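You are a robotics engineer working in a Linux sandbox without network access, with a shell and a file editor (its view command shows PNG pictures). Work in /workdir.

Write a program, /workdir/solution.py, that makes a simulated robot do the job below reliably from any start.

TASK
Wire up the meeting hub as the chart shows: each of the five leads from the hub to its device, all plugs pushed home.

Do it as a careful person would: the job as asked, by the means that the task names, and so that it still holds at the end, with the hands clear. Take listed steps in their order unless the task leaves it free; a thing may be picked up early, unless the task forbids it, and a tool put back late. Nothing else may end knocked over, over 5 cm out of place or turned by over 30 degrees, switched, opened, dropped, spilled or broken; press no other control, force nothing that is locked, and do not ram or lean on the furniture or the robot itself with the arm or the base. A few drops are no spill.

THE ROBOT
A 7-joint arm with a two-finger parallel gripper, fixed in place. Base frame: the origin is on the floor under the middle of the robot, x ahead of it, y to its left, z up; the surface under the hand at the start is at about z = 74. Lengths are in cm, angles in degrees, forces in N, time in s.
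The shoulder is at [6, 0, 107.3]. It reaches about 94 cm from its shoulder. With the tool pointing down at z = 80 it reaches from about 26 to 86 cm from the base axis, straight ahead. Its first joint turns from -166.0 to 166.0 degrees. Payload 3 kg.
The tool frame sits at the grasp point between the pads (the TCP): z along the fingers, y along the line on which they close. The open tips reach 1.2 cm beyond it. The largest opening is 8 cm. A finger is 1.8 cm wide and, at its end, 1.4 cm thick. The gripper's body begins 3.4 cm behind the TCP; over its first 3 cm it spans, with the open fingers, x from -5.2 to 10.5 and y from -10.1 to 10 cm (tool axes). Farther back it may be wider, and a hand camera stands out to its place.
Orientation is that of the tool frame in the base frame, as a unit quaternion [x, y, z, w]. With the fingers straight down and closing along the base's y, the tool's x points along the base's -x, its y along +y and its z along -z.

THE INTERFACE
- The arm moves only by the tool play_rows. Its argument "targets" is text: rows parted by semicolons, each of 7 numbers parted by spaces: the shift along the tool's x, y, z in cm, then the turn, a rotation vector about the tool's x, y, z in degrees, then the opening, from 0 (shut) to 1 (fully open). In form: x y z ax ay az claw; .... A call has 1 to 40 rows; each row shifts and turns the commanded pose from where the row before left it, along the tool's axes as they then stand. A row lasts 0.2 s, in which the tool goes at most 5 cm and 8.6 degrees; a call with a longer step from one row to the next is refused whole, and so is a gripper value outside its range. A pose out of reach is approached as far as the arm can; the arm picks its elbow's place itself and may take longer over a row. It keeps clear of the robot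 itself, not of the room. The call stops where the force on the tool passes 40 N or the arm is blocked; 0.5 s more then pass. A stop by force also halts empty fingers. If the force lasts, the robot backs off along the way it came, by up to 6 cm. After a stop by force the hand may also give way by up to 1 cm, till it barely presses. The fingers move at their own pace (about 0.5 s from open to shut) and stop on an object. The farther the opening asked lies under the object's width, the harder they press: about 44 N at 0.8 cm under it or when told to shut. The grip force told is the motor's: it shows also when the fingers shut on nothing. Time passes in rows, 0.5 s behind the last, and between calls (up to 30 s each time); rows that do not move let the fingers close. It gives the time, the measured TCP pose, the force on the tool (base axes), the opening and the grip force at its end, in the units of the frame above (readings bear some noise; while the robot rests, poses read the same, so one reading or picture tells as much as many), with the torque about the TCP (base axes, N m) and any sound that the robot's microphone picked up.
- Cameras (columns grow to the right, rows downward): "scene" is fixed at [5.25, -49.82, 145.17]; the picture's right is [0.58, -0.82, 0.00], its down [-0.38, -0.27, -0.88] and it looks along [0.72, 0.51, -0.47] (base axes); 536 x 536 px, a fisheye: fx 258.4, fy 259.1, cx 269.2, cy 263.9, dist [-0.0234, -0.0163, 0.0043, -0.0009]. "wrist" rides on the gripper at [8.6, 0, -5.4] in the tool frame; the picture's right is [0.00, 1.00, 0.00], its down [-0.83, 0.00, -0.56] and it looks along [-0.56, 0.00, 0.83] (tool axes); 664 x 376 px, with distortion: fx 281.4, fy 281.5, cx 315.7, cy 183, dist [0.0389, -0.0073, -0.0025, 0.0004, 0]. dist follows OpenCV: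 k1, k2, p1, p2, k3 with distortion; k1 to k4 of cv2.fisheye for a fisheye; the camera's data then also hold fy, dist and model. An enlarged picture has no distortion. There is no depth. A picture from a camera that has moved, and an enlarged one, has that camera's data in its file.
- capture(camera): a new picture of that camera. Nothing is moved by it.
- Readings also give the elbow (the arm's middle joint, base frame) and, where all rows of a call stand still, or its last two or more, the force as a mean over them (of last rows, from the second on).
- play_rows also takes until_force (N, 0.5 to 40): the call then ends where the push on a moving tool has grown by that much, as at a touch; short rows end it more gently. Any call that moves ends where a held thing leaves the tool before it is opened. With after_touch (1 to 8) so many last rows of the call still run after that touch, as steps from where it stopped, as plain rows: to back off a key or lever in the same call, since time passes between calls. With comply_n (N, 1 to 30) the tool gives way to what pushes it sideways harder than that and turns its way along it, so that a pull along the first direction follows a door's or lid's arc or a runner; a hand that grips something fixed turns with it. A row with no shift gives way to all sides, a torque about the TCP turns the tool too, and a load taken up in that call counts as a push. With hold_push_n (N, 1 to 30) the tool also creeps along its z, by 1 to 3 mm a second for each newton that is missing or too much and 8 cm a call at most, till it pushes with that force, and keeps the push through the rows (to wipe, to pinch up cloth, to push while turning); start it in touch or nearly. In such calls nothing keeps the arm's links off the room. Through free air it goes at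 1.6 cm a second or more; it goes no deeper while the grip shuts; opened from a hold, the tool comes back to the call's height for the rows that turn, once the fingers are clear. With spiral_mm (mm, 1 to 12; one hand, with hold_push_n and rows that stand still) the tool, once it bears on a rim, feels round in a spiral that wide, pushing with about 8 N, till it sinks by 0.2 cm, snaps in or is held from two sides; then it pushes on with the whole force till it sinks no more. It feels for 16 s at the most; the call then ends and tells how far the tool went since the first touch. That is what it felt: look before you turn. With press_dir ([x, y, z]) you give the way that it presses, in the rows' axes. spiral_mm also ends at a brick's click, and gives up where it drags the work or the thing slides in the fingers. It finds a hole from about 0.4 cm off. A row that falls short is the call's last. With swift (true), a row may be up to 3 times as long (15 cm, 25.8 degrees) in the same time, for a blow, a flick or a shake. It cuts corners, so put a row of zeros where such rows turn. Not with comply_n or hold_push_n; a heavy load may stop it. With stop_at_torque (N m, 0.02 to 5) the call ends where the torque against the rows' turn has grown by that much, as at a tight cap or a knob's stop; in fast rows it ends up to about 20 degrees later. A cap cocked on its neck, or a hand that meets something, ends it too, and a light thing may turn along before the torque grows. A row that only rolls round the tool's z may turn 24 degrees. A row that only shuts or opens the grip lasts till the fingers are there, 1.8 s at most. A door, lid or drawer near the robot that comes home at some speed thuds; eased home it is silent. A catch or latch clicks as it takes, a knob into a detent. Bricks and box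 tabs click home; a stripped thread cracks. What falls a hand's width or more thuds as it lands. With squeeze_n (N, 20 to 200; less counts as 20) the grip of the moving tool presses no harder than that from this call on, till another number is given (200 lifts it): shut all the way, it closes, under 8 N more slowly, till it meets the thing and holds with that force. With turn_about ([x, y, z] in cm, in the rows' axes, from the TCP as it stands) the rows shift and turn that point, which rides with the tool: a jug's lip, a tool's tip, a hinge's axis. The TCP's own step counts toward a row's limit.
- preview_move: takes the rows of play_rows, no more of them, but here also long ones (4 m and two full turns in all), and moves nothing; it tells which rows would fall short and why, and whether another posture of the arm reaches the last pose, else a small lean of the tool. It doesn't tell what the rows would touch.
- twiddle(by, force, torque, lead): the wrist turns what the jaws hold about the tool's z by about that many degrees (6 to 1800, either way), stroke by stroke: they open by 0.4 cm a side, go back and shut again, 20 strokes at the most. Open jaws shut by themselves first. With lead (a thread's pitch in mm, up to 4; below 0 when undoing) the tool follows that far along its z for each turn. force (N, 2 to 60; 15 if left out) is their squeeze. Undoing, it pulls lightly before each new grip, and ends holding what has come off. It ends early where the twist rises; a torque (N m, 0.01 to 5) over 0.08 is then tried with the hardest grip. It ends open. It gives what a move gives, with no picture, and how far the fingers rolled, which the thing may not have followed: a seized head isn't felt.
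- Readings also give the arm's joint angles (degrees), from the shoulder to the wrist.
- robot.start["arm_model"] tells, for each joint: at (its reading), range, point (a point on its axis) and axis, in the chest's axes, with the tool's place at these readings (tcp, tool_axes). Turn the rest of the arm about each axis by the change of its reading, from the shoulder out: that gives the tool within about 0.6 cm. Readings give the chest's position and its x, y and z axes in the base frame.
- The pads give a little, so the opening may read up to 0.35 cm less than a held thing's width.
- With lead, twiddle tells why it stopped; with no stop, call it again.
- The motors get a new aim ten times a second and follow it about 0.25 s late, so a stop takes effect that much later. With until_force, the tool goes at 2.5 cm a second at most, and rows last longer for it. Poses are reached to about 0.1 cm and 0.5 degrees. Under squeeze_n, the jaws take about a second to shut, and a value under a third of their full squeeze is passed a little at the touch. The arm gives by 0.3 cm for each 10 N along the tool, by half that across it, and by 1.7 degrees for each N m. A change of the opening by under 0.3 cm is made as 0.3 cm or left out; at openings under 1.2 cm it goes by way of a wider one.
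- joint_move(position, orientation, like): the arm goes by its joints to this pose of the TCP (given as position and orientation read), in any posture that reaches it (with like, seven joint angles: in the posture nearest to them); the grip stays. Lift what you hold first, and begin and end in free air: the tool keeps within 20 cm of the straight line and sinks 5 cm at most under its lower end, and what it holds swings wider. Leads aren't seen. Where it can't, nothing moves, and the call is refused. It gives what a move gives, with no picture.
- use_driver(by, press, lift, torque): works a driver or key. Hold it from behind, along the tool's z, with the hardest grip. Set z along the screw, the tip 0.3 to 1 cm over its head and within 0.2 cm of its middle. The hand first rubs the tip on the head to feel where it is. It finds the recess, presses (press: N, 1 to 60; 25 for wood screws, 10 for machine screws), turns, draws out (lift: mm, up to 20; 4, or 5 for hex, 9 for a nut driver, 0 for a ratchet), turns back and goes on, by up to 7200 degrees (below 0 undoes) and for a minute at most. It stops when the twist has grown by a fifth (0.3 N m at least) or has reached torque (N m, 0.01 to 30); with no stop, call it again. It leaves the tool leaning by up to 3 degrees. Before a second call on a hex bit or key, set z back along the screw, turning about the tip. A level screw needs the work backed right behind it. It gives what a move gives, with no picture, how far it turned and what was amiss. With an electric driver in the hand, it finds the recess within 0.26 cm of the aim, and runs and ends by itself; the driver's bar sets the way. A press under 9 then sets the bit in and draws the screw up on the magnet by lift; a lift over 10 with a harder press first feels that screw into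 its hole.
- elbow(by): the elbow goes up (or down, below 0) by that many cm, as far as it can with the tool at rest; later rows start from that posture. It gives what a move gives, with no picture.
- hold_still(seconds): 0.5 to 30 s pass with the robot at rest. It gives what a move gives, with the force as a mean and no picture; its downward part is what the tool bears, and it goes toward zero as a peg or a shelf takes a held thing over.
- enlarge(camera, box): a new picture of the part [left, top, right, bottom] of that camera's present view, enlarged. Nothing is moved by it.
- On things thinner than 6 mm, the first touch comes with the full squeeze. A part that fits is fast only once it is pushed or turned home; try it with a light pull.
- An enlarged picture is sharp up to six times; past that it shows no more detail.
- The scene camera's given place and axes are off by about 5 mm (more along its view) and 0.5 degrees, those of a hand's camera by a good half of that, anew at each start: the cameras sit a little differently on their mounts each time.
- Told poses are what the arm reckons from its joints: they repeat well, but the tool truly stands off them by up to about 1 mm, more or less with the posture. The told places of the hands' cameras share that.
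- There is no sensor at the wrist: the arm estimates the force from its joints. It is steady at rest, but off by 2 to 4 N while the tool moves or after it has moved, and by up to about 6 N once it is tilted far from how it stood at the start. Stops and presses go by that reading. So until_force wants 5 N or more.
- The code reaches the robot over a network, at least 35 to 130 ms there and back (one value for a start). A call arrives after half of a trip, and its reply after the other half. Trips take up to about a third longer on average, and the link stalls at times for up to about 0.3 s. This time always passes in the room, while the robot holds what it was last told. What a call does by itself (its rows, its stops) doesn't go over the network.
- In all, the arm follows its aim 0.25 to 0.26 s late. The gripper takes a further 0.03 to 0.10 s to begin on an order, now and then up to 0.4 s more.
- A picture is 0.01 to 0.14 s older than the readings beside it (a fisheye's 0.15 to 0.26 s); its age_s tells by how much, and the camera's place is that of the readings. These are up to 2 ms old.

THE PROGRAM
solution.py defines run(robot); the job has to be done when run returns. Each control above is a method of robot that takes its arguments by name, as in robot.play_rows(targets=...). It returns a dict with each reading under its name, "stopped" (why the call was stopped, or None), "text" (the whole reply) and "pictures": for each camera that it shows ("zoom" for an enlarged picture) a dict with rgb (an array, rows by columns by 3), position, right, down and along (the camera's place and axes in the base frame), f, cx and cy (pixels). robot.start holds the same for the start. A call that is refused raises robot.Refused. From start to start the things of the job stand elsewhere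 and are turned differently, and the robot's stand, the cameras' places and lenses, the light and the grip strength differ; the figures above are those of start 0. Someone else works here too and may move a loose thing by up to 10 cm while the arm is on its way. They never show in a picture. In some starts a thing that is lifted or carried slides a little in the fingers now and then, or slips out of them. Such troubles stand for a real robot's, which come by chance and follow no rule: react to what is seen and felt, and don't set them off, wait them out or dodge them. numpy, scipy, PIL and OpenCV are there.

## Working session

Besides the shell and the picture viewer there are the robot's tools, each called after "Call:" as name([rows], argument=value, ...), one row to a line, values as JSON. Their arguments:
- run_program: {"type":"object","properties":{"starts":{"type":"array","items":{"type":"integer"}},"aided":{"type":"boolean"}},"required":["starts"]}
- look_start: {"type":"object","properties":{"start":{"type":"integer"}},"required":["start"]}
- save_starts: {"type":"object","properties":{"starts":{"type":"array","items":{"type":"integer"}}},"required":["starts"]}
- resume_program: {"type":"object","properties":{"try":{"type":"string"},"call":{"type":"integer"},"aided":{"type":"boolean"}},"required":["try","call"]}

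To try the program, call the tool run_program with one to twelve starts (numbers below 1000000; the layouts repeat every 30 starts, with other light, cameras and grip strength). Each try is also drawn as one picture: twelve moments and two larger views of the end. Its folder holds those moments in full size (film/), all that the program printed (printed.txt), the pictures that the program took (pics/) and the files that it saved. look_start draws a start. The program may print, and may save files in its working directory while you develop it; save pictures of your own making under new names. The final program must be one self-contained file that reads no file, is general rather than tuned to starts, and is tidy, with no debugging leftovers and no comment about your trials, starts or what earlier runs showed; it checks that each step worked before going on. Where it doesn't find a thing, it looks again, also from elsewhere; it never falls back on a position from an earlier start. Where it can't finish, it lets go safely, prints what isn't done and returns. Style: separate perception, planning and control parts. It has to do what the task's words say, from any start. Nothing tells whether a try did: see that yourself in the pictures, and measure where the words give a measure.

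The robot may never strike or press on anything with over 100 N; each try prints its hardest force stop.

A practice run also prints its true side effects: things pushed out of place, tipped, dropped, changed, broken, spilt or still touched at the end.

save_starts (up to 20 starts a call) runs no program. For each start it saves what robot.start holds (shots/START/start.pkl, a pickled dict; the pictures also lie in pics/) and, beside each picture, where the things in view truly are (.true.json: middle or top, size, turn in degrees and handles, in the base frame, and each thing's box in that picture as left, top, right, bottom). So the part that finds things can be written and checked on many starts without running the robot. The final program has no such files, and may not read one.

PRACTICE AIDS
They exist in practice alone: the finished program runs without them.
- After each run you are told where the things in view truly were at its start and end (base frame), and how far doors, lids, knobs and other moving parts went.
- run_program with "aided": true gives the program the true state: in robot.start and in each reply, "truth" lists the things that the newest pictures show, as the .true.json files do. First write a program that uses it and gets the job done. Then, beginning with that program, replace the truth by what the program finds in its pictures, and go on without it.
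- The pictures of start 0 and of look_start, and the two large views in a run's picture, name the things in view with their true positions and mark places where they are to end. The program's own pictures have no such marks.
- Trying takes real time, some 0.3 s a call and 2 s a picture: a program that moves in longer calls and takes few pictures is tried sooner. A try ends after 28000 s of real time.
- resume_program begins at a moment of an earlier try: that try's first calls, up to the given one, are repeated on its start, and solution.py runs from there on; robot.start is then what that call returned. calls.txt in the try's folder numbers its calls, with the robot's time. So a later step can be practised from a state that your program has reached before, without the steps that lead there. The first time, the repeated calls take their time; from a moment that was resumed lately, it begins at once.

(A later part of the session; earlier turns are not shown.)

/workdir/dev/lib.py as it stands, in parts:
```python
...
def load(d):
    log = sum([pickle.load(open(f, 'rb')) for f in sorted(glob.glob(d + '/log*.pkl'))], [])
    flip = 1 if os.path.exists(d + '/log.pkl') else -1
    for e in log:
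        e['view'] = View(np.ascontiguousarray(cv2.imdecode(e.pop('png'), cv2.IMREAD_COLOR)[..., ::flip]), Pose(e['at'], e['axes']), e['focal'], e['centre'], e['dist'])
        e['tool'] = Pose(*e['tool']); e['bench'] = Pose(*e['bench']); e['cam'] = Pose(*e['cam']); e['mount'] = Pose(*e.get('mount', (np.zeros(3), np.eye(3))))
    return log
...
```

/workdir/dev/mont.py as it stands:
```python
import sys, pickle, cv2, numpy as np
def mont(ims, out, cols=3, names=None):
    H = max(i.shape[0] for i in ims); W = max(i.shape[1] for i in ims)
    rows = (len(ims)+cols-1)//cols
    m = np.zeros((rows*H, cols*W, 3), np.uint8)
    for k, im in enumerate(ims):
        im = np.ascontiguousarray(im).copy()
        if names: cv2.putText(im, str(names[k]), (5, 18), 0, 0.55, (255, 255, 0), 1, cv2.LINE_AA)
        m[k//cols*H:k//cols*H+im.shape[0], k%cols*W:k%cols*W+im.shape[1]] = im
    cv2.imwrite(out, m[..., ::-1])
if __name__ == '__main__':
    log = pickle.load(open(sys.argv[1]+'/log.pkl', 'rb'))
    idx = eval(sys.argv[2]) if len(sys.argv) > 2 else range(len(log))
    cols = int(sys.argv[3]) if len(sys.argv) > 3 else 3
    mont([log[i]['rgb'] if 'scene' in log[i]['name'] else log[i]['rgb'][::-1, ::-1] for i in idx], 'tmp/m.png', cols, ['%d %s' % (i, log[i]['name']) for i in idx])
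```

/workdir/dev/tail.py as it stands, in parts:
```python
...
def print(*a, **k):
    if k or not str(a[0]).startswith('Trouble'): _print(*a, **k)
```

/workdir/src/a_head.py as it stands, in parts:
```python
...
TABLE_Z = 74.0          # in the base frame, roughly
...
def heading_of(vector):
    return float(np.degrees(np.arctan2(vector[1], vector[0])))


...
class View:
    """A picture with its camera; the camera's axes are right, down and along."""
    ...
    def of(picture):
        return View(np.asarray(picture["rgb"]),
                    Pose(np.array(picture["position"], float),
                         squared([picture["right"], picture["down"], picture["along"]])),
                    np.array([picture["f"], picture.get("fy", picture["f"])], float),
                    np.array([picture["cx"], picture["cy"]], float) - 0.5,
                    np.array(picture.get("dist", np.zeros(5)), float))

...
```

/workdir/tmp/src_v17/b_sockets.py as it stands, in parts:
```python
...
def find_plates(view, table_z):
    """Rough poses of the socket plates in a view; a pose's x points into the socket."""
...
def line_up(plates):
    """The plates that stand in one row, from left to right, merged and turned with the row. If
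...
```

```bash
cd /workdir && cat src/c_chart.py src/d_leads.py; cat dev/lib.py dev/ed.py dev/summ.py dev/rep.py dev/last.py dev/pm.py dev/z1.py dev/c1.py; ls; ls runs 2>/dev/null | tail
```

```text
CHART_HUES = {"red": (-20, 12), "orange": (14, 37), "yellow": (39, 65), "green": (95, 165)}


def hue_of(rgb):
    """Hue in degrees from -60 to 300, so that the reds lie together."""
    return (cv2.cvtColor(np.float32(rgb), cv2.COLOR_RGB2HSV)[..., 0] + 60) % 360 - 60


def word_in(grey, ground):
    """The light word on a dark ground, cut out and scaled so that words can be compared by
    their dot product; None if there is none."""
    if ground.sum() < 50:
        return None
    dark, light = np.percentile(grey[ground], (20, 98))
    ink = ground & (grey > (dark + light) / 2)
    if light < 1.5 * dark or ink.sum() < 20:
        return None
    rows = np.flatnonzero(ink.sum(axis=1) > 0.2 * ink.sum(axis=1).max())
    columns = np.flatnonzero(ink[rows[0]:rows[-1] + 1].sum(axis=0) > 1)
    if len(columns) == 0:
        return None
    word = cv2.resize(grey[rows[0]:rows[-1] + 1, columns[0]:columns[-1] + 1], (96, 20),
                      interpolation=cv2.INTER_AREA)
    word = cv2.GaussianBlur(word, (0, 0), 1.3).ravel()
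    return (word - word.mean()) / (np.linalg.norm(word - word.mean()) + 1e-6)


def socket_label(view, plate):
    """The word printed above a socket's plate."""
    grey = view.sample(view.grey, patch(plate.at + 1.75 * Z, -plate.axes[:, 1], -Z, (4.3, 1.25),
                                        0.02))
    return word_in(grey, np.ones(grey.shape, bool))


def chart_lines(view, region):
    """The two ends, left and right, of each coloured line drawn on light paper. `region` is an
    upright grid of points near the chart, and the ends lie in its plane."""
    rgb = np.float32(view.sample(view.rgb, region))
    hue, value = hue_of(rgb), rgb.max(axis=2)
    saturation = np.ptp(rgb, axis=2) / (value + 1)
    paper = (saturation < 0.25) & (value > 0.6 * np.percentile(value, 95))
    step, lines = np.linalg.norm(region[0, 1] - region[0, 0]), {}
    for colour, (low, high) in CHART_HUES.items():
        mask = np.uint8((hue > low) & (hue < high) & (saturation > 0.42) & (value > 50))
        mask = cv2.morphologyEx(mask, cv2.MORPH_CLOSE, np.ones((1, int(2.5 / step) | 1)))
        count, labels, stats, _ = cv2.connectedComponentsWithStats(mask)
        for label in np.argsort(-stats[1:, cv2.CC_STAT_WIDTH])[:3] + 1:
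            rows, columns = np.nonzero(labels == label)
            length = stats[label, cv2.CC_STAT_WIDTH]
            if length * step < 8:
                continue
            line = np.poly1d(np.polyfit(columns, rows, 1))
            span = np.linspace(columns.min(), columns.max(), 21).astype(int)
            beside = [paper[np.clip(line(span[4:-4]) + k * length, 0, len(paper) - 1).astype(int),
                            span[4:-4]].mean() for k in (-0.07, 0.07)]
            if np.std(rows - line(columns)) < 0.04 * length and np.mean(beside) > 0.5:
                lines[colour] = [region[0, c] - Z * step * line(c) for c in span[[0, -1]]]
                break
    return lines


def chart_labels(view, left, right):
    """The words in the dark fields at the left and the right end of a line on the chart. Each
    is read at many slants, since the chart may lean."""
    length, words = np.linalg.norm(right - left), ([], [])
    along = (right - left) / length
    for readings, centre in zip(words, (left - 0.33 * length * along, right + 0.33 * length * along)):
        for slant in np.linspace(-0.6, 0.6, 13):
            grey = view.sample(view.grey, patch(centre, along, slant * along - Z,
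                                                (0.66 * length, 0.17 * length), length / 400))
            dark = np.uint8(grey < np.mean(np.percentile(grey, (10, 97))))
            contours = cv2.findContours(dark, cv2.RETR_EXTERNAL, cv2.CHAIN_APPROX_SIMPLE)[0]
            ground = np.zeros_like(dark)
            if contours:
                cv2.fillConvexPoly(ground, cv2.convexHull(max(contours, key=cv2.contourArea)), 1)
            word = word_in(grey, cv2.erode(ground, np.ones((9, 9))) > 0)
            readings += [] if word is None else [word]
    return words


# ======================================================================================
# Perception: leads and plugs
# ======================================================================================

def sort_colours(rgb, seen):
    """Masks of the bare table and of each lead's colour in a picture of the table top.

    Colours are taken relative to the table round about, which cancels shadows and colour cast.
    """
    rgb = rgb.astype(np.float32) + 1
    relative = rgb / np.median(rgb[seen], axis=0).astype(np.float32)
    light = relative.mean(axis=2)
    bare = seen & (np.ptp(relative, axis=2) < 0.22 * light) & (light > 0.4) & (light < 1.7)
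    weight = cv2.blur(bare.astype(np.float32), (41, 41)) + 1e-3
    relative /= ((cv2.blur(light * bare, (41, 41)) + 1e-3) / weight)[..., None]
    hue, chroma, peak = hue_of(relative), np.ptp(relative, axis=2), relative.max(axis=2)
    white = (relative.min(axis=2) > 1.15) & (peak > 1.6) & (chroma < 0.55 * peak)
    warm = ~white & (chroma > 0.65) & (chroma > 0.45 * peak)
    masks = {"red": warm & (hue > -20) & (hue <= 13),
             "orange": warm & (hue > 13) & (hue <= 30),
             "yellow": warm & (hue > 30) & (hue <= 60),
             "green": (chroma > 0.27) & (hue > 80) & (hue < 150),
             "white": white}
    return bare, {colour: mask & seen for colour, mask in masks.items()}


def without_specks(mask, least_cells):
    _, labels, stats, _ = cv2.connectedComponentsWithStats(mask.astype(np.uint8))
    return mask & (stats[:, cv2.CC_STAT_AREA] >= least_cells)[labels]


def disc(radius):
    return cv2.getStructuringElement(cv2.MORPH_ELLIPSE, (2 * radius + 1, 2 * radius + 1))


def morphed(mask, operation, radius):
    return cv2.morphologyEx(mask.astype(np.uint8), operation, disc(radius)).astype(bool)


def without_glints(masks):
    """The leads' masks, with small spots of another colour given to the lead they lie on."""
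    solid = {colour: without_specks(mask, 80) for colour, mask in masks.items()}
    spots = np.any([masks[colour] & ~solid[colour] for colour in masks], axis=0)
    glints = {colour: spots & morphed(solid[colour], cv2.MORPH_CLOSE, 6) for colour in masks}
    anywhere = np.any(list(glints.values()), axis=0)
    return {colour: (mask & ~anywhere) | glints[colour] for colour, mask in masks.items()}


def beside_fingers(view, points):
    """Which points the open fingers don't hide."""
    q = view.camera.local(points)
    return (q[..., 1] < 0.24 * q[..., 2]) | (np.abs(q[..., 0]) < 0.3 * q[..., 2])


class TableMap:
    """The table before the sockets as seen from above, with a mask for each lead."""

    STEP = 0.1
    HEIGHT = 0.5        # of the plane that the pictures are laid on
    OVERHANG = 12.0     # so far from a seated plug, its cord hangs higher than a loose plug

    def __init__(self, right, left, seats, depth=33.0):
        """`seats` are the colours and places of the plugs that sit in sockets."""
        self.low, self.seats = np.array([-depth, right]), seats
        xs, ys = np.arange(-depth, -0.15, self.STEP), np.arange(right, left, self.STEP)
        self.points = np.stack(np.meshgrid(xs, ys, [self.HEIGHT], indexing="ij"), -1)[:, :, 0]
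        shape = self.points.shape[:2]
        self.aside = np.full(shape, np.inf)     # how far from the side each cell was seen
        self.bare, self.table = np.zeros(shape, bool), np.zeros(shape, bool)
        self.leads = {colour: np.zeros(shape, bool) for colour in COLOURS}
        self.hanging = np.zeros(shape, bool)    # the leads where they are above the table

    def add(self, view, overrule=False):
        """Take what a view shows more squarely than those before it, or all that it shows."""
        seen = view.sees(self.points) & beside_fingers(view, self.points)
        aside = np.abs(self.points[..., 1] - view.camera.at[1])
        better = seen & (overrule | (aside < self.aside))
        if not better.any():
            return
        bare, masks = sort_colours(view.sample(view.rgb, self.points), seen)
        self.aside[better], self.bare[better] = aside[better], bare[better]
        cells = np.argwhere(without_specks(morphed(self.bare, cv2.MORPH_OPEN, 3), 400))
        if len(cells):
            self.table = cv2.fillConvexPoly(np.zeros(seen.shape, np.uint8), cv2.convexHull(
                cells[:, ::-1].astype(np.int32)), 1).astype(bool)
        for colour, mask in without_glints(masks).items():
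            self.leads[colour][better] = without_specks(mask & self.table, 12)[better]
        self.hanging[:] = False
        for colour, seat in self.seats:
            self.hanging |= self._hanging_from(colour, seat)

    def _hanging_from(self, colour, seat):
        apart = np.hypot(self.points[..., 0] - seat[0], self.points[..., 1] - seat[1])
        lead = self.leads[colour] & (apart < self.OVERHANG)
        _, labels = cv2.connectedComponents(
            np.uint8(morphed(lead, cv2.MORPH_DILATE, 8) | (apart < 1)))
        return lead & (labels == labels.flat[np.argmin(apart)])

    def others(self, colour):
        return np.any([mask for name, mask in self.leads.items() if name != colour], axis=0)

    def read(self, layer, points):
        """A layer's values at points; zero outside the map."""
        cells = (np.asarray(points)[..., :2] - self.low) / self.STEP
        return ndimage.map_coordinates(np.asarray(layer, np.float32), np.moveaxis(cells, -1, 0),
                                       order=1)


def area(along, across, step=0.15):
    """Points that fill a level rectangle, given by its two ranges."""
    xs, ys = (np.linspace(a, b, int(round((b - a) / step)) + 1) for a, b in (along, across))
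    return np.stack(np.meshgrid(xs, ys, [0.0]), -1).reshape(-1, 3)


def mirrored(points):
    return np.vstack([points, points * [1, -1, 1]])


def plug_template(kind, slack):
    """Points round the middle of a plug's body, and what its colour counts at each."""
    half, side = BODY_LENGTH / 2, kind.width / 2
    parts = [(area((-half + 0.1, half - 0.1), (-side + 0.1, side - 0.1), 0.25), 1.0),
             (mirrored(area((-half, half), (side + slack / 2, side + slack / 2 + 0.3), 0.3)), -0.6),
             (area((half + slack, half + slack + 0.9), (-side, side), 0.3), -0.6),
             (mirrored(area((-half - slack - 0.5, -half - slack), (0.6, side + 0.1), 0.2)), -0.15),
             (area((-half - 2.0, -half - 0.4), (0, 0), 0.2), 0.2)]
    return (np.vstack([points for points, _ in parts]),
            np.concatenate([np.full(len(points), w / len(points)) for points, w in parts]))


def find_plugs(table, colour, slack):
    """Poses of the plugs of one colour, the clearest first. A plug's pose lies in the middle of
    its body, with x toward the tip. `slack` allows for the slant of the pictures."""
    kind, own, others = LEADS[colour], table.leads[colour], table.others(colour)
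    points, weights = plug_template(kind, slack)
    covered = others & morphed(own, cv2.MORPH_CLOSE, 5)
    layer = cv2.GaussianBlur(np.float32(own | covered), (0, 0), 1.0)
    thick = cv2.blur(layer, (11, 11)) > 0.72

    def scores(places, heading):
        return table.read(layer, places[..., None, :] + points @ turn(Z, heading).T) @ weights

    places, headings, plugs = table.points[::2, ::2][thick[::2, ::2]], np.arange(0, 360, 10), []
    rough = np.array([scores(places, heading) for heading in headings])
    while len(plugs) < 3 and rough.size and rough.max() > 0.6:
        row, column = np.unravel_index(np.argmax(rough), rough.shape)
        start = np.r_[places[column, :2], headings[row]]
        best = minimize(lambda n: -scores(np.r_[n[:2], 0], n[2]), start, method="Nelder-Mead",
                        options={"initial_simplex": start + np.diag([0.2, 0.2, 5, 0])[:, :3],
                                 "xatol": 0.02, "fatol": 1e-3})
        if -best.fun > 0.78:
            plugs.append(Pose(np.r_[best.x[:2], kind.height / 2], turn(Z, best.x[2])))
        for tried, radius in ((start, 0.5), (best.x, 1.3)):
            rough[:, np.linalg.norm(places[:, :2] - tried[:2], axis=1) < radius] = 0
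    return [plug for i, plug in enumerate(plugs)
            if not any(np.all(np.abs(p.local(plug.at)[:2]) < (3, 1)) for p in plugs[:i])]


class Cord:
    """Follows one lead on a map: straight on at crossings, under other leads, over short gaps."""

    STRIDE = 0.25

    def __init__(self, table, colour):
        self.table, self.mask = table, without_specks(table.leads[colour], 40)
        self.own, others = (np.minimum(cv2.GaussianBlur(np.float32(mask), (0, 0), 2.0) / 0.7, 1)
                            for mask in (self.mask, table.others(colour)))
        self.likely = np.maximum(self.own, 0.5 * others)

    def follow(self, place, heading):
        """Points along the lead, from a place on it onward."""
        kinks, bends = np.reshape(np.meshgrid(range(-24, 25, 6), range(-28, 29, 4)), (2, -1, 1))
        turns = kinks + bends * self.STRIDE * np.arange(14)
        way = [place * [1, 1, 0]]
        for _ in range(130):
            angles = np.radians(heading + turns)
            arcs = way[-1] + self.STRIDE * np.cumsum(
                np.stack([np.cos(angles), np.sin(angles), 0 * angles], axis=-1), axis=1)
            best = np.argmax(self.table.read(self.likely, arcs).mean(axis=1, keepdims=True)
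                             - np.abs(kinks) / 250 - np.abs(bends) / 200)
            if self.table.read(self.own, arcs[best, 1:]).max() < 0.5:
                break
            way.append(arcs[best, 1])
            heading += turns[best, 1]
        return np.array(way)

    def strands(self):
        """The separate stretches of the lead, each from end to end."""
        cells, strands = self.table.points[::2, ::2][self.mask[::2, ::2]] * [1, 1, 0], []
        while len(cells):
            around = cells[np.linalg.norm(cells - cells[0], axis=1) < 1.3]
            middle = around.mean(axis=0)
            heading = heading_of(np.linalg.svd(around - middle)[2][0])
            way = np.vstack([self.follow(middle, heading + 180)[:0:-1], self.follow(middle, heading)])
            covered = KDTree(np.vstack([way, cells[0]])).query(cells)[0] < 1.3
            if covered.sum() > 45:
                strands.append(way)
            cells = cells[~covered]
        return strands

    def tips(self):
        """The places where the lead ends or is lost from sight."""
        strands, tips = self.strands(), []
        for way in strands:
            for tip in way[[0, -1]]:
                passed = [point for other in strands if other is not way for point in other[8:-8]]
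                if all(np.linalg.norm(tip - point) > 1.5 for point in passed + tips):
                    tips.append(tip)
        return tips

    def way_from(self, place):
        """Points along the lead from the part nearest to `place` to its far end."""
        way = min(self.strands(), key=lambda s: KDTree(s).query(place)[0], default=place[None])
        nearest = KDTree(way).query(place)[1]
        return max(way[nearest:], way[nearest::-1], key=len)


def plug_corners(kind):
    """Points on the rounded corners of a plug's body, in the plug's own axes."""
    radius = 0.24
    signs = np.array([[x, y, z] for x in (-1, 1) for y in (-1, 1) for z in (-1, 1)])
    ball = np.array([turn(Z, a) @ turn(Y, -b) @ X for a in (0, 30, 60, 90) for b in (0, 30, 60, 90)])
    core = np.array([BODY_LENGTH, kind.width, kind.height]) / 2 - radius
    return (signs[:, None] * (core + radius * ball)).reshape(-1, 3)


def colour_image(view, colour):
    """An image that is bright where a view shows one lead's colour."""
    red, green, blue = np.moveaxis(cv2.GaussianBlur(np.float32(view.rgb), (0, 0), 0.8), 2, 0)
    if colour == "white":
        return np.sqrt(np.minimum(red, blue))
    lead = green - (red + blue) / 2 if colour == "green" else red - blue
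    return 100 * np.maximum(lead, 0) / (red + green + blue + 35)


def fit_plug(view, image, kind, guess, spread):
    """Fit a plug's body to its outline. `spread` tells how far it may be from `guess`, in
    shifts along and turns about its own axes. Gives the pose and the share of outline found."""
    corners, pixels_per_cm = plug_corners(kind), view.focal[0] / view.camera.local(guess.at)[2]

    def outline(numbers):
        pixels = view.project((guess @ small_pose(numbers)).place(corners))
        ring = ConvexHull(pixels).vertices
        ring = np.r_[ring, ring[0]]
        sides = np.diff(pixels[ring], axis=0)
        run = np.r_[0, np.cumsum(np.linalg.norm(sides, axis=1))]
        stations = np.linspace(0, run[-1], 120, endpoint=False)
        rim = np.column_stack([np.interp(stations, run, corners[ring, k]) for k in range(3)])

        def points(trial):
            return (guess @ small_pose(trial)).place(rim)

        tangents = sides[np.searchsorted(run, stations, side="right") - 1]
        return points, outward_normals(tangents, view.project(points(numbers)))

    numbers, share = fit_outline(view, image, outline, np.zeros(6), np.array(spread),
                                 np.maximum(np.array([0.18, 0.08, 0.04]) * pixels_per_cm, 3))
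    return guess @ small_pose(numbers), share


def find_held_plug(views, colour, guess):
    """The pose of a plug between the fingers, which may have slid from `guess`; None if it isn't
    there. The views differ only in what is behind the plug, so what they share is the plug."""
    image, best = np.min([colour_image(view, colour) for view in views], axis=0), (None, 0.37)
    for slides in (product((0, -0.2, 0.2), (0,)), product((0, -0.4, 0.4, -0.7), (0, -5, 5, -10, 10))):
        for up, pitch in slides:
            plug, share = fit_plug(views[0], image, LEADS[colour],
                                   guess @ small_pose([0, 0, up, 0, pitch, 0]),
                                   [0.04, 0.2, 0.2, 0.7, 1.0, 0.7])
            score = share - 0.008 * abs(lean_for(plug) - lean_for(guess))
            best = max(best, (plug, score), key=lambda fit: fit[1])
        if best[1] > 0.52:
            break
    note('fit', round(best[1], 2))
    return best[0]


def gap_of_seated_plug(view, colour, seat):
    """How far a plug stands out of its socket, seen from above; None if no plug is there."""
    image, kind = colour_image(view, colour), LEADS[colour]
    fits = [fit_plug(view, image, kind, seat.shifted(-out * X), [0.4, 0.3, 0.05, 0.5, 0.5, 1.0])
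            for out in np.arange(0, kind.tip, 0.3)]
    plug, share = max(fits, key=lambda fit: fit[1])
    top = patch(plug.at + kind.height / 2 * Z, X, Y, (BODY_LENGTH, 3 * kind.width), 0.1)
    left, middle, right = (np.median(part) for part in np.array_split(view.sample(image, top), 3))
    note('seated', colour, seat.local(plug.at).round(2), round(share, 2), np.round([left, middle, right], 1))
    if share > 0.5 and middle > 1.2 * max(left, right) + 2:
        return -float(seat.local(plug.at)[0])
    return None
import glob, sys, pickle, os
_ns = globals()
for _f in sorted(glob.glob('/workdir/src/*.py')):
    exec(compile(open(_f).read(), _f, 'exec'), _ns)
sys.path.insert(0, '/workdir/dev')
from mont import mont
def load(d):
    log = sum([pickle.load(open(f, 'rb')) for f in sorted(glob.glob(d + '/log*.pkl'))], [])
    flip = 1 if os.path.exists(d + '/log.pkl') else -1
    for e in log:
        e['view'] = View(np.ascontiguousarray(cv2.imdecode(e.pop('png'), cv2.IMREAD_COLOR)[..., ::flip]), Pose(e['at'], e['axes']), e['focal'], e['centre'], e['dist'])
        e['tool'] = Pose(*e['tool']); e['bench'] = Pose(*e['bench']); e['cam'] = Pose(*e['cam']); e['mount'] = Pose(*e.get('mount', (np.zeros(3), np.eye(3))))
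    return log
def rundir(s):
    return sorted(glob.glob('/workdir/runs/*_start%s' % s))[-1] if isinstance(s, int) or s.isdigit() else s
def note(*a): print(*a, end=" | ")
PAL = dict(red=(255,40,40), orange=(255,150,0), green=(0,220,0), white=(255,255,255), yellow=(240,240,0))
def draw_map(t, k=1):
    im = np.zeros(t.table.shape + (3,), np.uint8); im[t.table] = (40,50,80)
    for c, m in t.leads.items(): im[m] = PAL[c]
    return cv2.resize(im[::-1, ::-1], None, fx=k, fy=k, interpolation=cv2.INTER_NEAREST)
def map_px(t, p, k=1):
    c = (np.asarray(p)[..., :2] - t.low) / t.STEP
    return np.round((np.array(t.table.shape) - 0.5 - c)[..., ::-1] * k).astype(np.int32)
def true_plugs(e):
    out = []
    for th in e['truth'] or []:
        if th['name'].endswith('plug'):
            c = th['name'].split()[0]; h = th['yaw'] + 90
            p = Pose(np.array(th['centre']) + direction(h) * (1.0 - LEADS[c].tip) / 2, turn(Z, h))
            out.append((c, e['bench'].inverse() @ p, th))
    return out
import re, json
def nums(s): return [float(v) for v in re.findall(r'-?\d+\.?\d*(?:e[-+]\d+)?', s)]
class Run:
    """Views of a run from its pics/ folder."""
    def __init__(s, d):
        s.d = d = rundir(d); s.notes = open(d + '/notes.txt').read().splitlines()
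        m = nums(next(l for l in s.notes if 'mount' in l).split('mount')[1]); s.mount = small_pose(m[1:7])
        b = nums(next(l for l in s.notes if 'bench' in l).split('bench')[1]); s.bench = Pose(np.array(b[:3]), turn(Z, b[3]))
        moves = {int(l.split()[0]) for l in open(d + '/replies.txt')} | {int(l[1:].split()[0]) for l in s.notes if 'refused' in l}
        files = sorted(glob.glob(d + '/pics/*.png'), key=lambda f: int(os.path.basename(f).split('_')[0]))[2:]
        s.files = dict(zip([c for c in range(1, max(moves) + 5) if c not in moves], files))
        s.calls = sorted(s.files)
    def before(s, c): return max(k for k in s.calls if k <= c)
    def view(s, c):
        f = s.files[s.before(c)]; p = json.load(open(f[:-3] + 'json')); p['rgb'] = np.ascontiguousarray(cv2.imread(f)[..., ::-1])
        v = View.of(p); return replace(v, camera=s.bench.inverse() @ v.camera @ s.mount)
    def sockets(s, c):
        ys=[40.5,25.5,11.9,7.5,3.1,-1.3,-5.7,-16.4,-26.9,-38.1]; cs='green red green red orange white yellow orange white yellow'.split()
        out=[Socket(Pose(np.array([0,y,3.2])),LEADS[k],None,2<=i<=6,k) for i,(y,k) in enumerate(zip(ys,cs))]; cur=None
        for l in s.notes:
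            if l.startswith('[') and int(l[1:].split()[0])<=c:
                if ' END ' in l:
                    cur=next(o for o in out if str(o) in l)
                    if len(l.split()[-1])==10:
                        for o,f in zip(out,l.split()[-1]): o.filled=f=='1'
                if '] in ' in l: cur.filled=True
        s.cur=cur
        return out
    def table(s, c, close=True, sockets=None):
        """The map after the close look at call c."""
        i = s.calls.index(s.before(c)); t = TableMap(-60, 63, [(o.colour,o.seat.at) for o in sockets or s.sockets(c) if o.filled])
        for k in s.calls[i - 5:i]: t.add(s.view(k))
        if close: t.add(s.view(c), overrule=True)
        return t
    def job(s, c):
        st = pickle.load(open('/workdir/shots/%d/start.pkl' % (int(s.d.split('start')[-1].split('_')[0]) % 30), 'rb'))
        class R: start = st
        j = Job(R); j.arm.move_bench(s.bench); j.arm.mount = s.mount; j.sockets = s.sockets(c)
        l = [l for l in open(s.d + '/replies.txt') if int(l.split()[0]) <= c][-1]
        j.arm.reading = dict(st, **{'joint angles': nums(l.split('joint angles')[1])[:7]})
        return j
def sub(p, *pairs):
    p='/workdir/src/'+p; s=open(p).read()
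    for a,b in zip(pairs[::2],pairs[1::2]):
        assert s.count(a)==1,(p,a,s.count(a))
        s=s.replace(a,b)
    open(p,'w').write(s)
def between(p, a, b, new):
    p='/workdir/src/'+p; s=open(p).read()
    i=s.index(a); j=s.index(b,i+1) if b else len(s)
    open(p,'w').write(s[:i]+new+s[j:])
import sys, glob, re
import numpy as np
def nums(s): return [float(v) for v in re.findall(r'-?\d+\.?\d*(?:e[-+]\d+)?', s)]
for d in sorted(glob.glob('/workdir/runs/%s*' % sys.argv[1])):
    out, seated, ins, fits = [], [], [], []
    for l in open(d + '/notes.txt'):
        if not l.startswith('['): out.append(l.strip()); continue
        c = l[1:].split()[0]; b = l.split('] ', 1)[1].strip()
        if b.startswith('END'): out.append('%s:%s%s' % (c, b.split()[2][0], 'H' if 'hub' in b else 'D') + ('?' if 'None' in b else ''))
        elif b.startswith('step') and 'plug_in' not in b: out[-1] += '~' + b.split()[1][:4]
        elif b.startswith('SNAG'): out.append('<%s SNAG>' % c)
        elif b.startswith('drag'): out[-1] += '~drag'
        elif b.startswith('grasp') and ('lean=0,' in b or 'lean=20' in b): out[-1] += '~move'
        elif b.startswith('spiral'): out[-1] += '~spiral'
        elif b.startswith('refused'): out.append('<%s refused>' % c)
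        elif b.startswith('plate None'): out[-1] += '~noplate'
        elif b.startswith('TROUBLE'): out.append('<%s %s>' % (c, b[8:60].replace('the force on the tool', 'F')))
        elif b.startswith('seated'): seated.append(nums(b)[:4])
        elif b.startswith('fit'): fits.append(nums(b)[0])
        elif b.startswith('in '): ins.append(nums(b)[0]); out[-1] += '+'
        elif b.startswith(('wall', 'Trace')): out.append(b)
    if len(out) > 70: out = out[:30] + ['...'] + out[-5:]
    s = np.array(seated).reshape(-1, 4)
    print(d.split('/')[-1], ' '.join(out), '| seated %d x %.2f..%.2f sh %.2f' % (len(s), s[-10:, 0].min(), s[-10:, 0].max(), s[-10:, 3].min()) if len(s) else '', 'fit %.2f' % min(fits or [0]))
# replies in the bench frame: rep.py start first last
from lib import *
r=Run(sys.argv[1])
for l in open(r.d+'/replies.txt'):
    c=int(l.split()[0])
    if int(sys.argv[2])<=c<=int(sys.argv[3]):
        f=l.split(' | '); g=lambda k:next((p.split(': ',1)[1] for p in f if p.startswith(k)),'')
        print(f[0].replace('play_rows','P').replace("'until_force': ",''), r.bench.local(nums(g('position'))).round(1), g('wrist_force'), g('gripper_width'), ' '.join(p[:75].replace('the force on the tool','F') for p in f if p.startswith(('stopped','out of','heard'))).strip())
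# all survey maps of a run: last.py start first last
from lib import *
ims=[];names=[]
r=Run(sys.argv[1]); sc=float(sys.argv[4]) if len(sys.argv)>4 else 0.55
for l in [l for l in r.notes if ' END ' in l][int(sys.argv[2]):int(sys.argv[3])]:
    c=int(l[1:].split()[0]); t=r.table(c); im=np.ascontiguousarray(draw_map(t)); p = np.array(nums(l.split('[')[2])[:3])
    cv2.circle(im, tuple(map(int,map_px(t,p))), 30, (255,0,255), 2)
    ims.append(cv2.resize(im,None,fx=sc,fy=sc,interpolation=cv2.INTER_AREA)); names.append('%d'%c)
mont(ims,'/workdir/tmp/m.png',2,names)
# pm.py "start:call,call start:call" cols scale
from lib import *
ims=[];names=[]; sc=float(sys.argv[3])
for part in sys.argv[1].split():
    s,cs=part.split(':'); r=Run(s)
    for c in map(int,cs.split(',')):
        ims.append(cv2.resize(r.view(c).rgb[::-1,::-1],None,fx=sc,fy=sc,interpolation=cv2.INTER_AREA)); names.append('%s@%d'%(s,r.before(c)))
mont(ims,'/workdir/tmp/m.png',int(sys.argv[2]),names)
from lib import *
ims=[];names=[]
for part in sys.argv[1].split():
    s,cs=part.split(':'); r=Run(s)
    for c in map(int,cs.split(',')):
        l=next(l for l in r.notes if l.startswith('[%d '%c) and ' END ' in l); n=nums(l.split('[')[2]); p=np.array(n[:3]); h=0 if 'None' in l else n[3]
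        v=r.view(c); im=v.sample(v.rgb,patch(p,-direction(h+90),-direction(h),(6,8),0.033)); ims.append(np.uint8(np.clip(im*1.6,0,255))); names.append('%s@%d'%(s,c))
mont(ims,'/workdir/tmp/m.png',7,names)
# choices on recorded states: c1.py "start:call,call ..."
from lib import *
import time
ims=[];names=[]
for part in sys.argv[1].split():
    s,cs=part.split(':'); r=Run(s)
    for c in map(int,cs.split(',')):
        j=r.job(c); t=r.table(c,False,j.sockets); t0=time.process_time(); ends=loose_ends(t,j.sockets)
        print(s,c,' '.join('%s%s %.1f'%(e.socket.colour[0],'DH'[e.socket.on_hub],j.effort(t,e,ends)) for e in ends), end=' || ')
        end=next(e for e in ends if e.socket is r.cur)
        j.visit_one_of=lambda p:None; j.arm.look=lambda at=None:r.view(c)
        end=j.look_closely(t,end); im=np.ascontiguousarray(draw_map(t)); im[t.hanging[::-1,::-1]]//=2
        try:
            step,g=j.choose_step(t,end,ends)
            f=Pose(g.pose.place([0,0,1.2]),turn(Z,g.pose.heading))
            for sg in (1,-1): cv2.polylines(im,[map_px(t,f.place([[a,sg*(g.opening/2+b),0] for a,b in((-.9,0),(.9,0),(.9,1.4),(-.9,1.4))]))],True,(255,0,255),1)
            if g.goal: cv2.polylines(im,[map_px(t,np.array([g.pose.at,g.goal.at]))],False,(0,255,255),1)
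        except Trouble as e: print(e,end='')
        print(' cpu %.1f'%(time.process_time()-t0))
        u=map_px(t,end.place)[0]; ims.append(np.pad(im,((0,0),(180,180),(0,0)))[:,u:u+360]); names.append('%s@%d'%(s,c))
mont(ims,'/workdir/tmp/m.png',4,names)
build.sh
dev
pics
runs
shots
solution.py
src
start0
tmp
018_start242
018_start248
018_start252
018_start254
018_start257
018_start259
018_start260
018_start262
018_start263
018_start268
```

```bash
cd /workdir/dev && ls ../shots/12 ../shots/12/pics && timeout 200 python - <<'E'
from lib import *
for s in range(30):
    st=pickle.load(open('/workdir/shots/%d/start.pkl'%s,'rb'))
    th={}
    for f in glob.glob('/workdir/shots/%d/pics/*.true.json'%s):
        d=json.load(open(f))
        for t in (d if isinstance(d,list) else d.get('things',[])): th[t['name']]=t
    names=[n for n in th if 'plug' not in n and 'lead' not in n]
    if s==12: print({n:np.round(th[n].get('centre',th[n].get('top')),0).tolist() for n in names})
    hub=[t for n,t in th.items() if 'hub' in n]
    print(s,np.round(st['position']), round(heading_of(st['position'])), np.round(st['joint angles']), [(np.round(t.get('centre',t.get('top'))).tolist(),round(t['yaw']),round(heading_of(t.get('centre',t.get('top'))))) for t in hub][:1])
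E
```

```text
../shots/12:
pics
start.pkl

../shots/12/pics:
000_scene.json
000_scene.png
000_scene.true.json
000_wrist.json
000_wrist.png
000_wrist.true.json
0 [ 33.  38. 106.] 50 [ 62. -13.  -7. 135.  -2.  58.  57.] []
1 [ 38.  35. 107.] 42 [ 47. -12.   0. 133.   0.  60.  47.] []
2 [ 51.  20. 106.] 22 [ 24.  -8.   0. 129.   0.  59.  24.] []
3 [ 30.  48. 110.] 58 [ 62.  -4.   2. 119.   0.  64.  63.] []
4 [ 45. -18. 100.] -22 [ 18. -20. -43. 145. -18.  51. -12.] []
5 [ 49.  27. 108.] 29 [ 32.  -8.   0. 126.   0.  61.  32.] []
6 [ 45. -13. 108.] -16 [-17. -25.  -1. 142.  -0.  62. -18.] []
7 [ 45.  13. 105.] 16 [ 18. -22.   0. 145.   0.  57.  18.] []
8 [ 47.  13. 102.] 16 [ 17. -17.   1. 145.   0.  51.  18.] []
9 [ 40. -16. 106.] -23 [-24. -30.  -2. 150.  -1.  60. -25.] []
10 [ 49. -15. 106.] -18 [  4. -17. -23. 136.  -8.  59. -14.] []
11 [ 40.  39. 100.] 45 [ 49.   0.   0. 130.   0.  50.  49.] []
{}
12 [ 23.  43. 107.] 62 [ 68. -14.   1. 134.   0.  59.  68.] []
13 [ 47.  13. 105.] 15 [ 17. -19.   0. 143.   0.  57.  17.] []
14 [ 12.  51. 110.] 77 [ 76.  -7.   7. 121.   1.  65.  83.] []
15 [ 16.  42. 111.] 69 [ 75. -22.   1. 137.   0.  66.  76.] []
16 [ 24.  36. 101.] 56 [ 62. -21.   1. 150.   1.  50.  63.] []
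17 [  2.  56. 100.] 88 [ 95.   6.  -1. 122.   0.  53.  94.] []
18 [ 42.  23. 104.] 29 [ 33. -19.   0. 144.   0.  55.  33.] []
19 [ 37. -20. 108.] -28 [-31. -33.  -2. 148.  -1.  64. -32.] []
20 [ 14.  46. 109.] 74 [ 78. -14.   2. 132.   1.  62.  80.] []
21 [ 45. -17. 105.] -20 [ -3. -21. -19. 143.  -8.  57. -17.] []
22 [ 20.  50. 103.] 69 [ 74.  -2.   1. 128.   0.  54.  75.] []
23 [ 55.  -4. 104.] -4 [  5.  -8. -10. 132.  -2.  55.  -3.] []
24 [ 37.  41. 105.] 48 [ 53.  -5.   0. 127.   0.  58.  53.] []
25 [ -1.  47. 101.] 91 [ 44. -13.  53. 136.  13.  52.  88.] []
26 [ 53.  18. 101.] 19 [ 21.  -4.   0. 133.   0.  52.  21.] []
27 [ 51.  22. 106.] 23 [ 26.  -8.   0. 130.   0.  58.  26.] []
28 [ 39. -15. 111.] -21 [-23. -34.  -1. 146.  -1.  68. -23.] []
29 [ 42.  24. 102.] 30 [ 34. -16.   1. 144.   0.  51.  34.] []
```

```bash
cd /workdir && cat runs/018_start252/notes.txt; cut -c1-300 runs/018_start252/replies.txt; ls runs/018_start252/pics; grep -h bench runs/*/notes.txt | head -50; du -sh runs; df -h . | tail -1
```

```text
[13 11s] wall 11 cpu 1
1 play_rows {} 4 | t: 1.4 | position: [43.66, 5.09, 101.97] | wrist_force: [-0.7, -1.7, 2.0] | gripper_width: 8.0 | grip_force: 0.1 | joint angles: [8.0, -32.1, -0.2, 161.6, -1.0, 38.4, 1.8] | joints allow a turn about the tool's z of: [160.0, -250.0]
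5 play_rows {} 8 | t: 3.7 | position: [38.73, -20.97, 102.0] | wrist_force: [-1.1, -0.8, 0.9] | gripper_width: 8.0 | grip_force: 0.0 | joint angles: [-19.3, -31.1, -14.8, 160.0, -10.7, 38.6, 3.1] | joints allow a turn about the tool's z of: [170.0, -250.0]
9 play_rows {} 14 | t: 7.3 | position: [32.82, 29.14, 102.0] | wrist_force: [0.3, -0.4, 0.9] | gripper_width: 8.0 | grip_force: 0.1 | joint angles: [34.8, -29.3, 13.8, 158.7, 8.8, 38.4, -0.2] | joints allow a turn about the tool's z of: [140.0, -260.0]
13 play_rows {} 19 | t: 10.6 | position: [29.16, 9.16, 102.0] | wrist_force: [-1.8, 0.0, 2.1] | gripper_width: 8.0 | grip_force: 0.0 | joint angles: [77.3, -98.9, -49.7, 173.9, -61.2, 96.9, 59.6] | out of reach, approached as far as the arm can: row 6 (row 6: joint 2, 4 at its end (1 is at the shoul
000_scene.json
000_scene.png
000_wrist.json
000_wrist.png
002_zoom.json
002_zoom.png
003_zoom.json
003_zoom.png
004_zoom.json
004_zoom.png
006_zoom.json
006_zoom.png
007_zoom.json
007_zoom.png
008_zoom.json
008_zoom.png
011_zoom.json
011_zoom.png
012_zoom.json
012_zoom.png
013_zoom.json
013_zoom.png
[57 52s] bench [50.21 53.09 73.77] 45.1 [8.000e-02 7.861e+01 6.000e-02]
[65 63s] bench [39.64 49.44 74.11] 44.99 [1.000e-01 7.872e+01 6.000e-02]
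[55 53s] bench [63.05 16.81 74.04] -0.06 [8.000e-02 7.879e+01 5.000e-02]
[48 42s] bench [68.06  1.9  73.99] -0.06 [6.000e-02 7.868e+01 5.000e-02]
[44 41s] bench [43.38 53.04 74.  ] 44.93 [8.000e-02 7.879e+01 6.000e-02]
[44 40s] bench [43.28 53.01 74.24] 44.97 [8.000e-02 7.875e+01 6.000e-02]
[43 39s] bench [39.66 49.41 74.06] 45.02 [1.000e-01 7.868e+01 4.000e-02]
[44 39s] bench [67.98  1.81 74.04] -0.07 [1.100e-01 7.878e+01 6.000e-02]
[40 34s] bench [43.33 53.05 74.18] 44.98 [1.000e-01 7.879e+01 4.000e-02]
[44 39s] bench [62.97 16.95 74.11] 0.0 [8.00e-02 7.87e+01 5.00e-02]
[44 38s] bench [68.02  1.84 74.03] -0.05 [7.000e-02 7.862e+01 1.400e-01]
[40 37s] bench [43.36 53.07 74.04] 44.91 [7.000e-02 7.882e+01 5.000e-02]
[42 43s] bench [58.03 -3.11 74.05] -0.03 [8.00e-02 7.87e+01 7.00e-02]
[40 37s] bench [43.34 53.07 74.16] 44.98 [ 0.08 78.76  0.08]
[44 40s] bench [63.   16.98 74.08] 0.01 [8.000e-02 7.869e+01 6.000e-02]
[48 43s] bench [39.76 49.47 74.02] 45.04 [9.000e-02 7.877e+01 4.000e-02]
[40 35s] bench [67.97  1.94 74.07] 0.02 [7.000e-02 7.867e+01 7.000e-02]
[40 36s] bench [68.12  2.06 74.15] 0.14 [8.000e-02 7.875e+01 5.000e-02]
[44 41s] bench [63.05 16.82 74.07] -0.07 [8.000e-02 7.874e+01 4.000e-02]
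[44 38s] bench [68.03  1.93 74.01] -0.01 [7.000e-02 7.864e+01 5.000e-02]
[40 36s] bench [68.07  1.92 74.05] -0.02 [7.000e-02 7.871e+01 3.000e-02]
[48 42s] bench [50.32 52.98 74.22] 45.01 [ 0.09 78.58  0.09]
[48 46s] bench [43.14 52.94 73.99] 45.02 [6.000e-02 7.861e+01 5.000e-02]
[40 35s] bench [39.65 49.59 74.12] 45.1 [6.000e-02 7.875e+01 8.000e-02]
[45 48s] bench [58.06 -3.11 74.02] -0.04 [7.000e-02 7.871e+01 5.000e-02]
[48 41s] bench [43.21 53.07 73.91] 45.02 [ 0.08 78.6   0.1 ]
[40 37s] bench [39.71 49.42 74.03] 44.98 [7.000e-02 7.868e+01 4.000e-02]
[48 40s] bench [68.05  1.96 74.08] 0.03 [ 0.09 78.68  0.1 ]
[40 35s] bench [68.05  1.93 74.03] -0.02 [8.000e-02 7.873e+01 6.000e-02]
1.5G	runs
/dev/vda        252G  3.0G   79G   4% /
```

```bash
cd /workdir/dev && cat ../shots/12/pics/000_scene.true.json | head -c 1500; echo; timeout 100 python - <<'E'
from lib import *
fs=sorted(glob.glob('/workdir/runs/018_start252/pics/*.png'))
ims=[cv2.imread(f)[...,::-1] for f in fs]
ims=[cv2.resize(i,(400,int(400*i.shape[0]/i.shape[1]))) for i in ims]
mont(ims,'/workdir/tmp/m.png',4,[os.path.basename(f) for f in fs])
print(json.load(open(fs[1][:-3]+'json')))
E
```

```text
{"time_s": 0.0, "things": [{"name": "green lead", "centre": [16.0, 56.6, 74.3], "corners": [[28.3, 52.9, 74.6], [26.7, 63.8, 74.6], [7.6, 59.5, 74.2], [9.1, 51.8, 74.2]], "top_z": 74.6, "box": [33, 285, 71, 331]}, {"name": "green plug", "centre": [29.2, 64.2, 74.6], "size": [1.2, 1.2, 5.4], "yaw": -81.0, "tilt": 90, "foot_top_z": [74.0, 75.2], "box": [60, 280, 69, 289]}, {"name": "green plug", "centre": [30.8, 53.3, 74.6], "size": [1.2, 1.2, 5.4], "yaw": -81.0, "tilt": 90, "foot_top_z": [74.0, 75.2], "box": [67, 290, 76, 299]}, {"name": "red lead", "centre": [5.4, 71.6, 74.3], "corners": [[18.2, 70.6, 74.6], [14.3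, 80.9, 74.6], [-3.3, 72.1, 74.2], [-0.9, 65.3, 74.2]], "top_z": 74.6, "box": [17, 282, 50, 326]}, {"name": "red plug", "centre": [16.6, 81.8, 74.6], "size": [1.2, 1.2, 5.4], "yaw": -69.0, "tilt": 90, "foot_top_z": [74.0, 75.2], "box": [38, 277, 45, 286]}, {"name": "red plug", "centre": [20.6, 71.5, 74.6], "size": [1.2, 1.2, 5.4], "yaw": -69.0, "tilt": 90, "foot_top_z": [74.0, 75.2], "box": [46, 282, 53, 291]}, {"name": "orange lead", "centre": [38.4, 34.8, 74.3], "corners": [[37.6, 26.2, 74.2], [50.2, 40.0, 74.6], [41.6, 47.2, 74.6], [30.4, 30.8, 74.2]], "top_z": 74.6, "box": [83, 282, 118, 331]}, {"name": "orange plug", "centre": [43.4, 49.0, 74.6], "size": [1.2, 1.2, 5.4], "yaw": -44.0, "tilt": 90, "foot_top_z": [74.0, 75.2]}, {"name": "orange plug", "centre": [51.8, 41.9, 74.6], "size": [1.2, 1.2, 5.4], "yaw": -41.0, "tilt": 90, "foot_top_z": [74.0, 75.2]}, {"nam
{'position': [43.34, 5.99, 110.14], 'right': [0.0, 1.0, -0.0014], 'down': [0.8265, 0.0007, 0.563], 'along': [0.563, -0.0012, -0.8265], 'f': 281.4, 'cx': 315.7, 'cy': 183.0, 'fy': 281.5, 'dist': [0.0389, -0.0073, -0.0025, 0.0004, 0], 'model': 'radial', 'age_s': 0.124}
```

View /workdir/tmp/m.png

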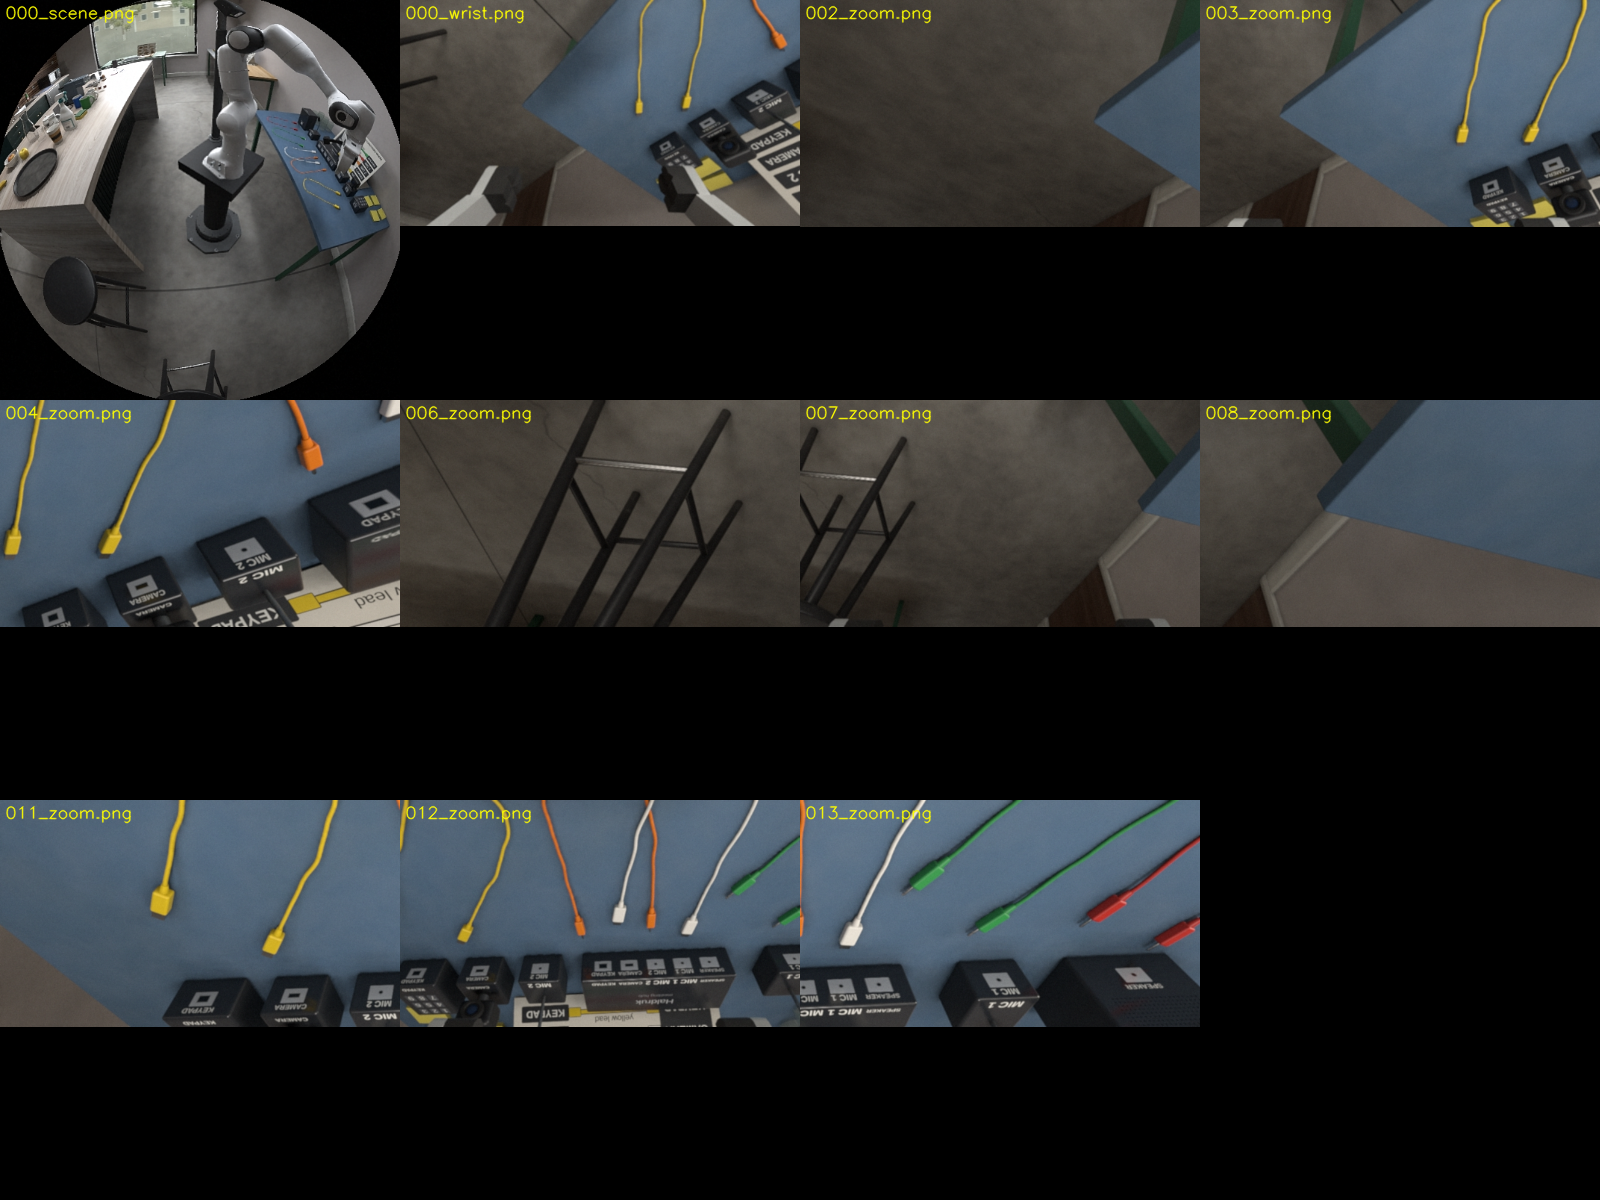

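```bash
cd /workdir/dev && timeout 100 python - <<'E'
from lib import *
fs=sorted(glob.glob('/workdir/runs/018_start252/pics/*zoom.png'))
plates=[]
for f in fs:
    p=json.load(open(f[:-3]+'json')); p['rgb']=np.ascontiguousarray(cv2.imread(f)[...,::-1]); v=View.of(p)
    ps=find_plates(v,TABLE_Z); plates+=ps
    print(os.path.basename(f),v.rgb.shape,[(q.at[:2].round(1).tolist(),round(q.heading)) for q in ps])
print(len(line_up(plates)),[q.at[:2].round(1).tolist() for q in line_up(plates)])
E
for d in ../runs/018_*; do head -1 $d/replies.txt | cut -c1-70; python -c "
import json;print(json.load(open('$d/pics/000_wrist.json'))['position'])"; done
```

```text
002_zoom.png (377, 664, 3) []
003_zoom.png (377, 664, 3) [([77.9, 26.5], 48), ([69.7, 34.5], 44)]
004_zoom.png (377, 664, 3) [([77.8, 26.4], 48), ([69.7, 34.4], 45), ([62.2, 41.9], 45), ([54.5, 49.6], 45)]
006_zoom.png (377, 664, 3) []
007_zoom.png (377, 664, 3) []
008_zoom.png (377, 664, 3) []
011_zoom.png (377, 664, 3) [([70.2, 34.1], 44), ([78.4, 26.1], 44), ([62.6, 41.6], 45)]
012_zoom.png (377, 664, 3) [([78.4, 26.1], 42), ([70.4, 34.2], 43), ([42.2, 62.1], 45), ([62.7, 41.8], 42), ([54.9, 49.4], 45), ([51.8, 52.7], 45), ([48.6, 55.8], 42), ([32.5, 71.6], 42)]
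013_zoom.png (377, 664, 3) [([21.5, 82.3], 44), ([42.1, 61.8], 46), ([32.3, 71.6], 44)]
9 [[21.5, 82.3], [32.4, 71.6], [42.1, 62.0], [48.6, 55.8], [51.8, 52.7], [54.7, 49.5], [62.6, 41.8], [70.0, 34.3], [78.1, 26.3]]
1 play_rows {} 5 | t: 1.6 | position: [39.17, 20.06, 101.99] | wrist_f
[36.06, 22.76, 111.23]
1 play_rows {} 4 | t: 1.4 | position: [43.19, 8.51, 101.93] | wrist_fo
[38.91, 9.33, 109.73]
1 play_rows {} 4 | t: 1.4 | position: [44.02, -0.0, 101.96] | wrist_fo
[42.86, -5.59, 113.96]
1 play_rows {} 8 | t: 2.2 | position: [28.31, 33.7, 101.98] | wrist_fo
[3.19, 41.42, 106.49]
1 play_rows {} 4 | t: 1.4 | position: [43.66, 5.09, 101.97] | wrist_fo
[43.34, 5.99, 110.14]
1 play_rows {} 8 | t: 2.2 | position: [28.26, 33.63, 102.01] | wrist_f
[3.25, 46.16, 112.49]
1 play_rows {} 8 | t: 2.1 | position: [28.24, 33.69, 101.99] | wrist_f
[5.87, 48.56, 115.28]
1 play_rows {} 5 | t: 1.6 | position: [43.9, 0.01, 102.01] | wrist_for
[35.22, -14.77, 109.55]
1 play_rows {} 7 | t: 1.9 | position: [32.46, 29.71, 101.99] | wrist_f
[27.22, 32.64, 107.75]
1 play_rows {} 8 | t: 2.1 | position: [28.25, 33.68, 101.96] | wrist_f
[12.96, 50.47, 112.87]
1 play_rows {} 5 | t: 1.6 | position: [43.98, 0.0, 102.03] | wrist_for
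[41.03, -13.87, 112.74]
1 play_rows {} 7 | t: 2.0 | position: [43.93, 0.06, 101.97] | wrist_fo
[27.87, -18.48, 115.34]
```

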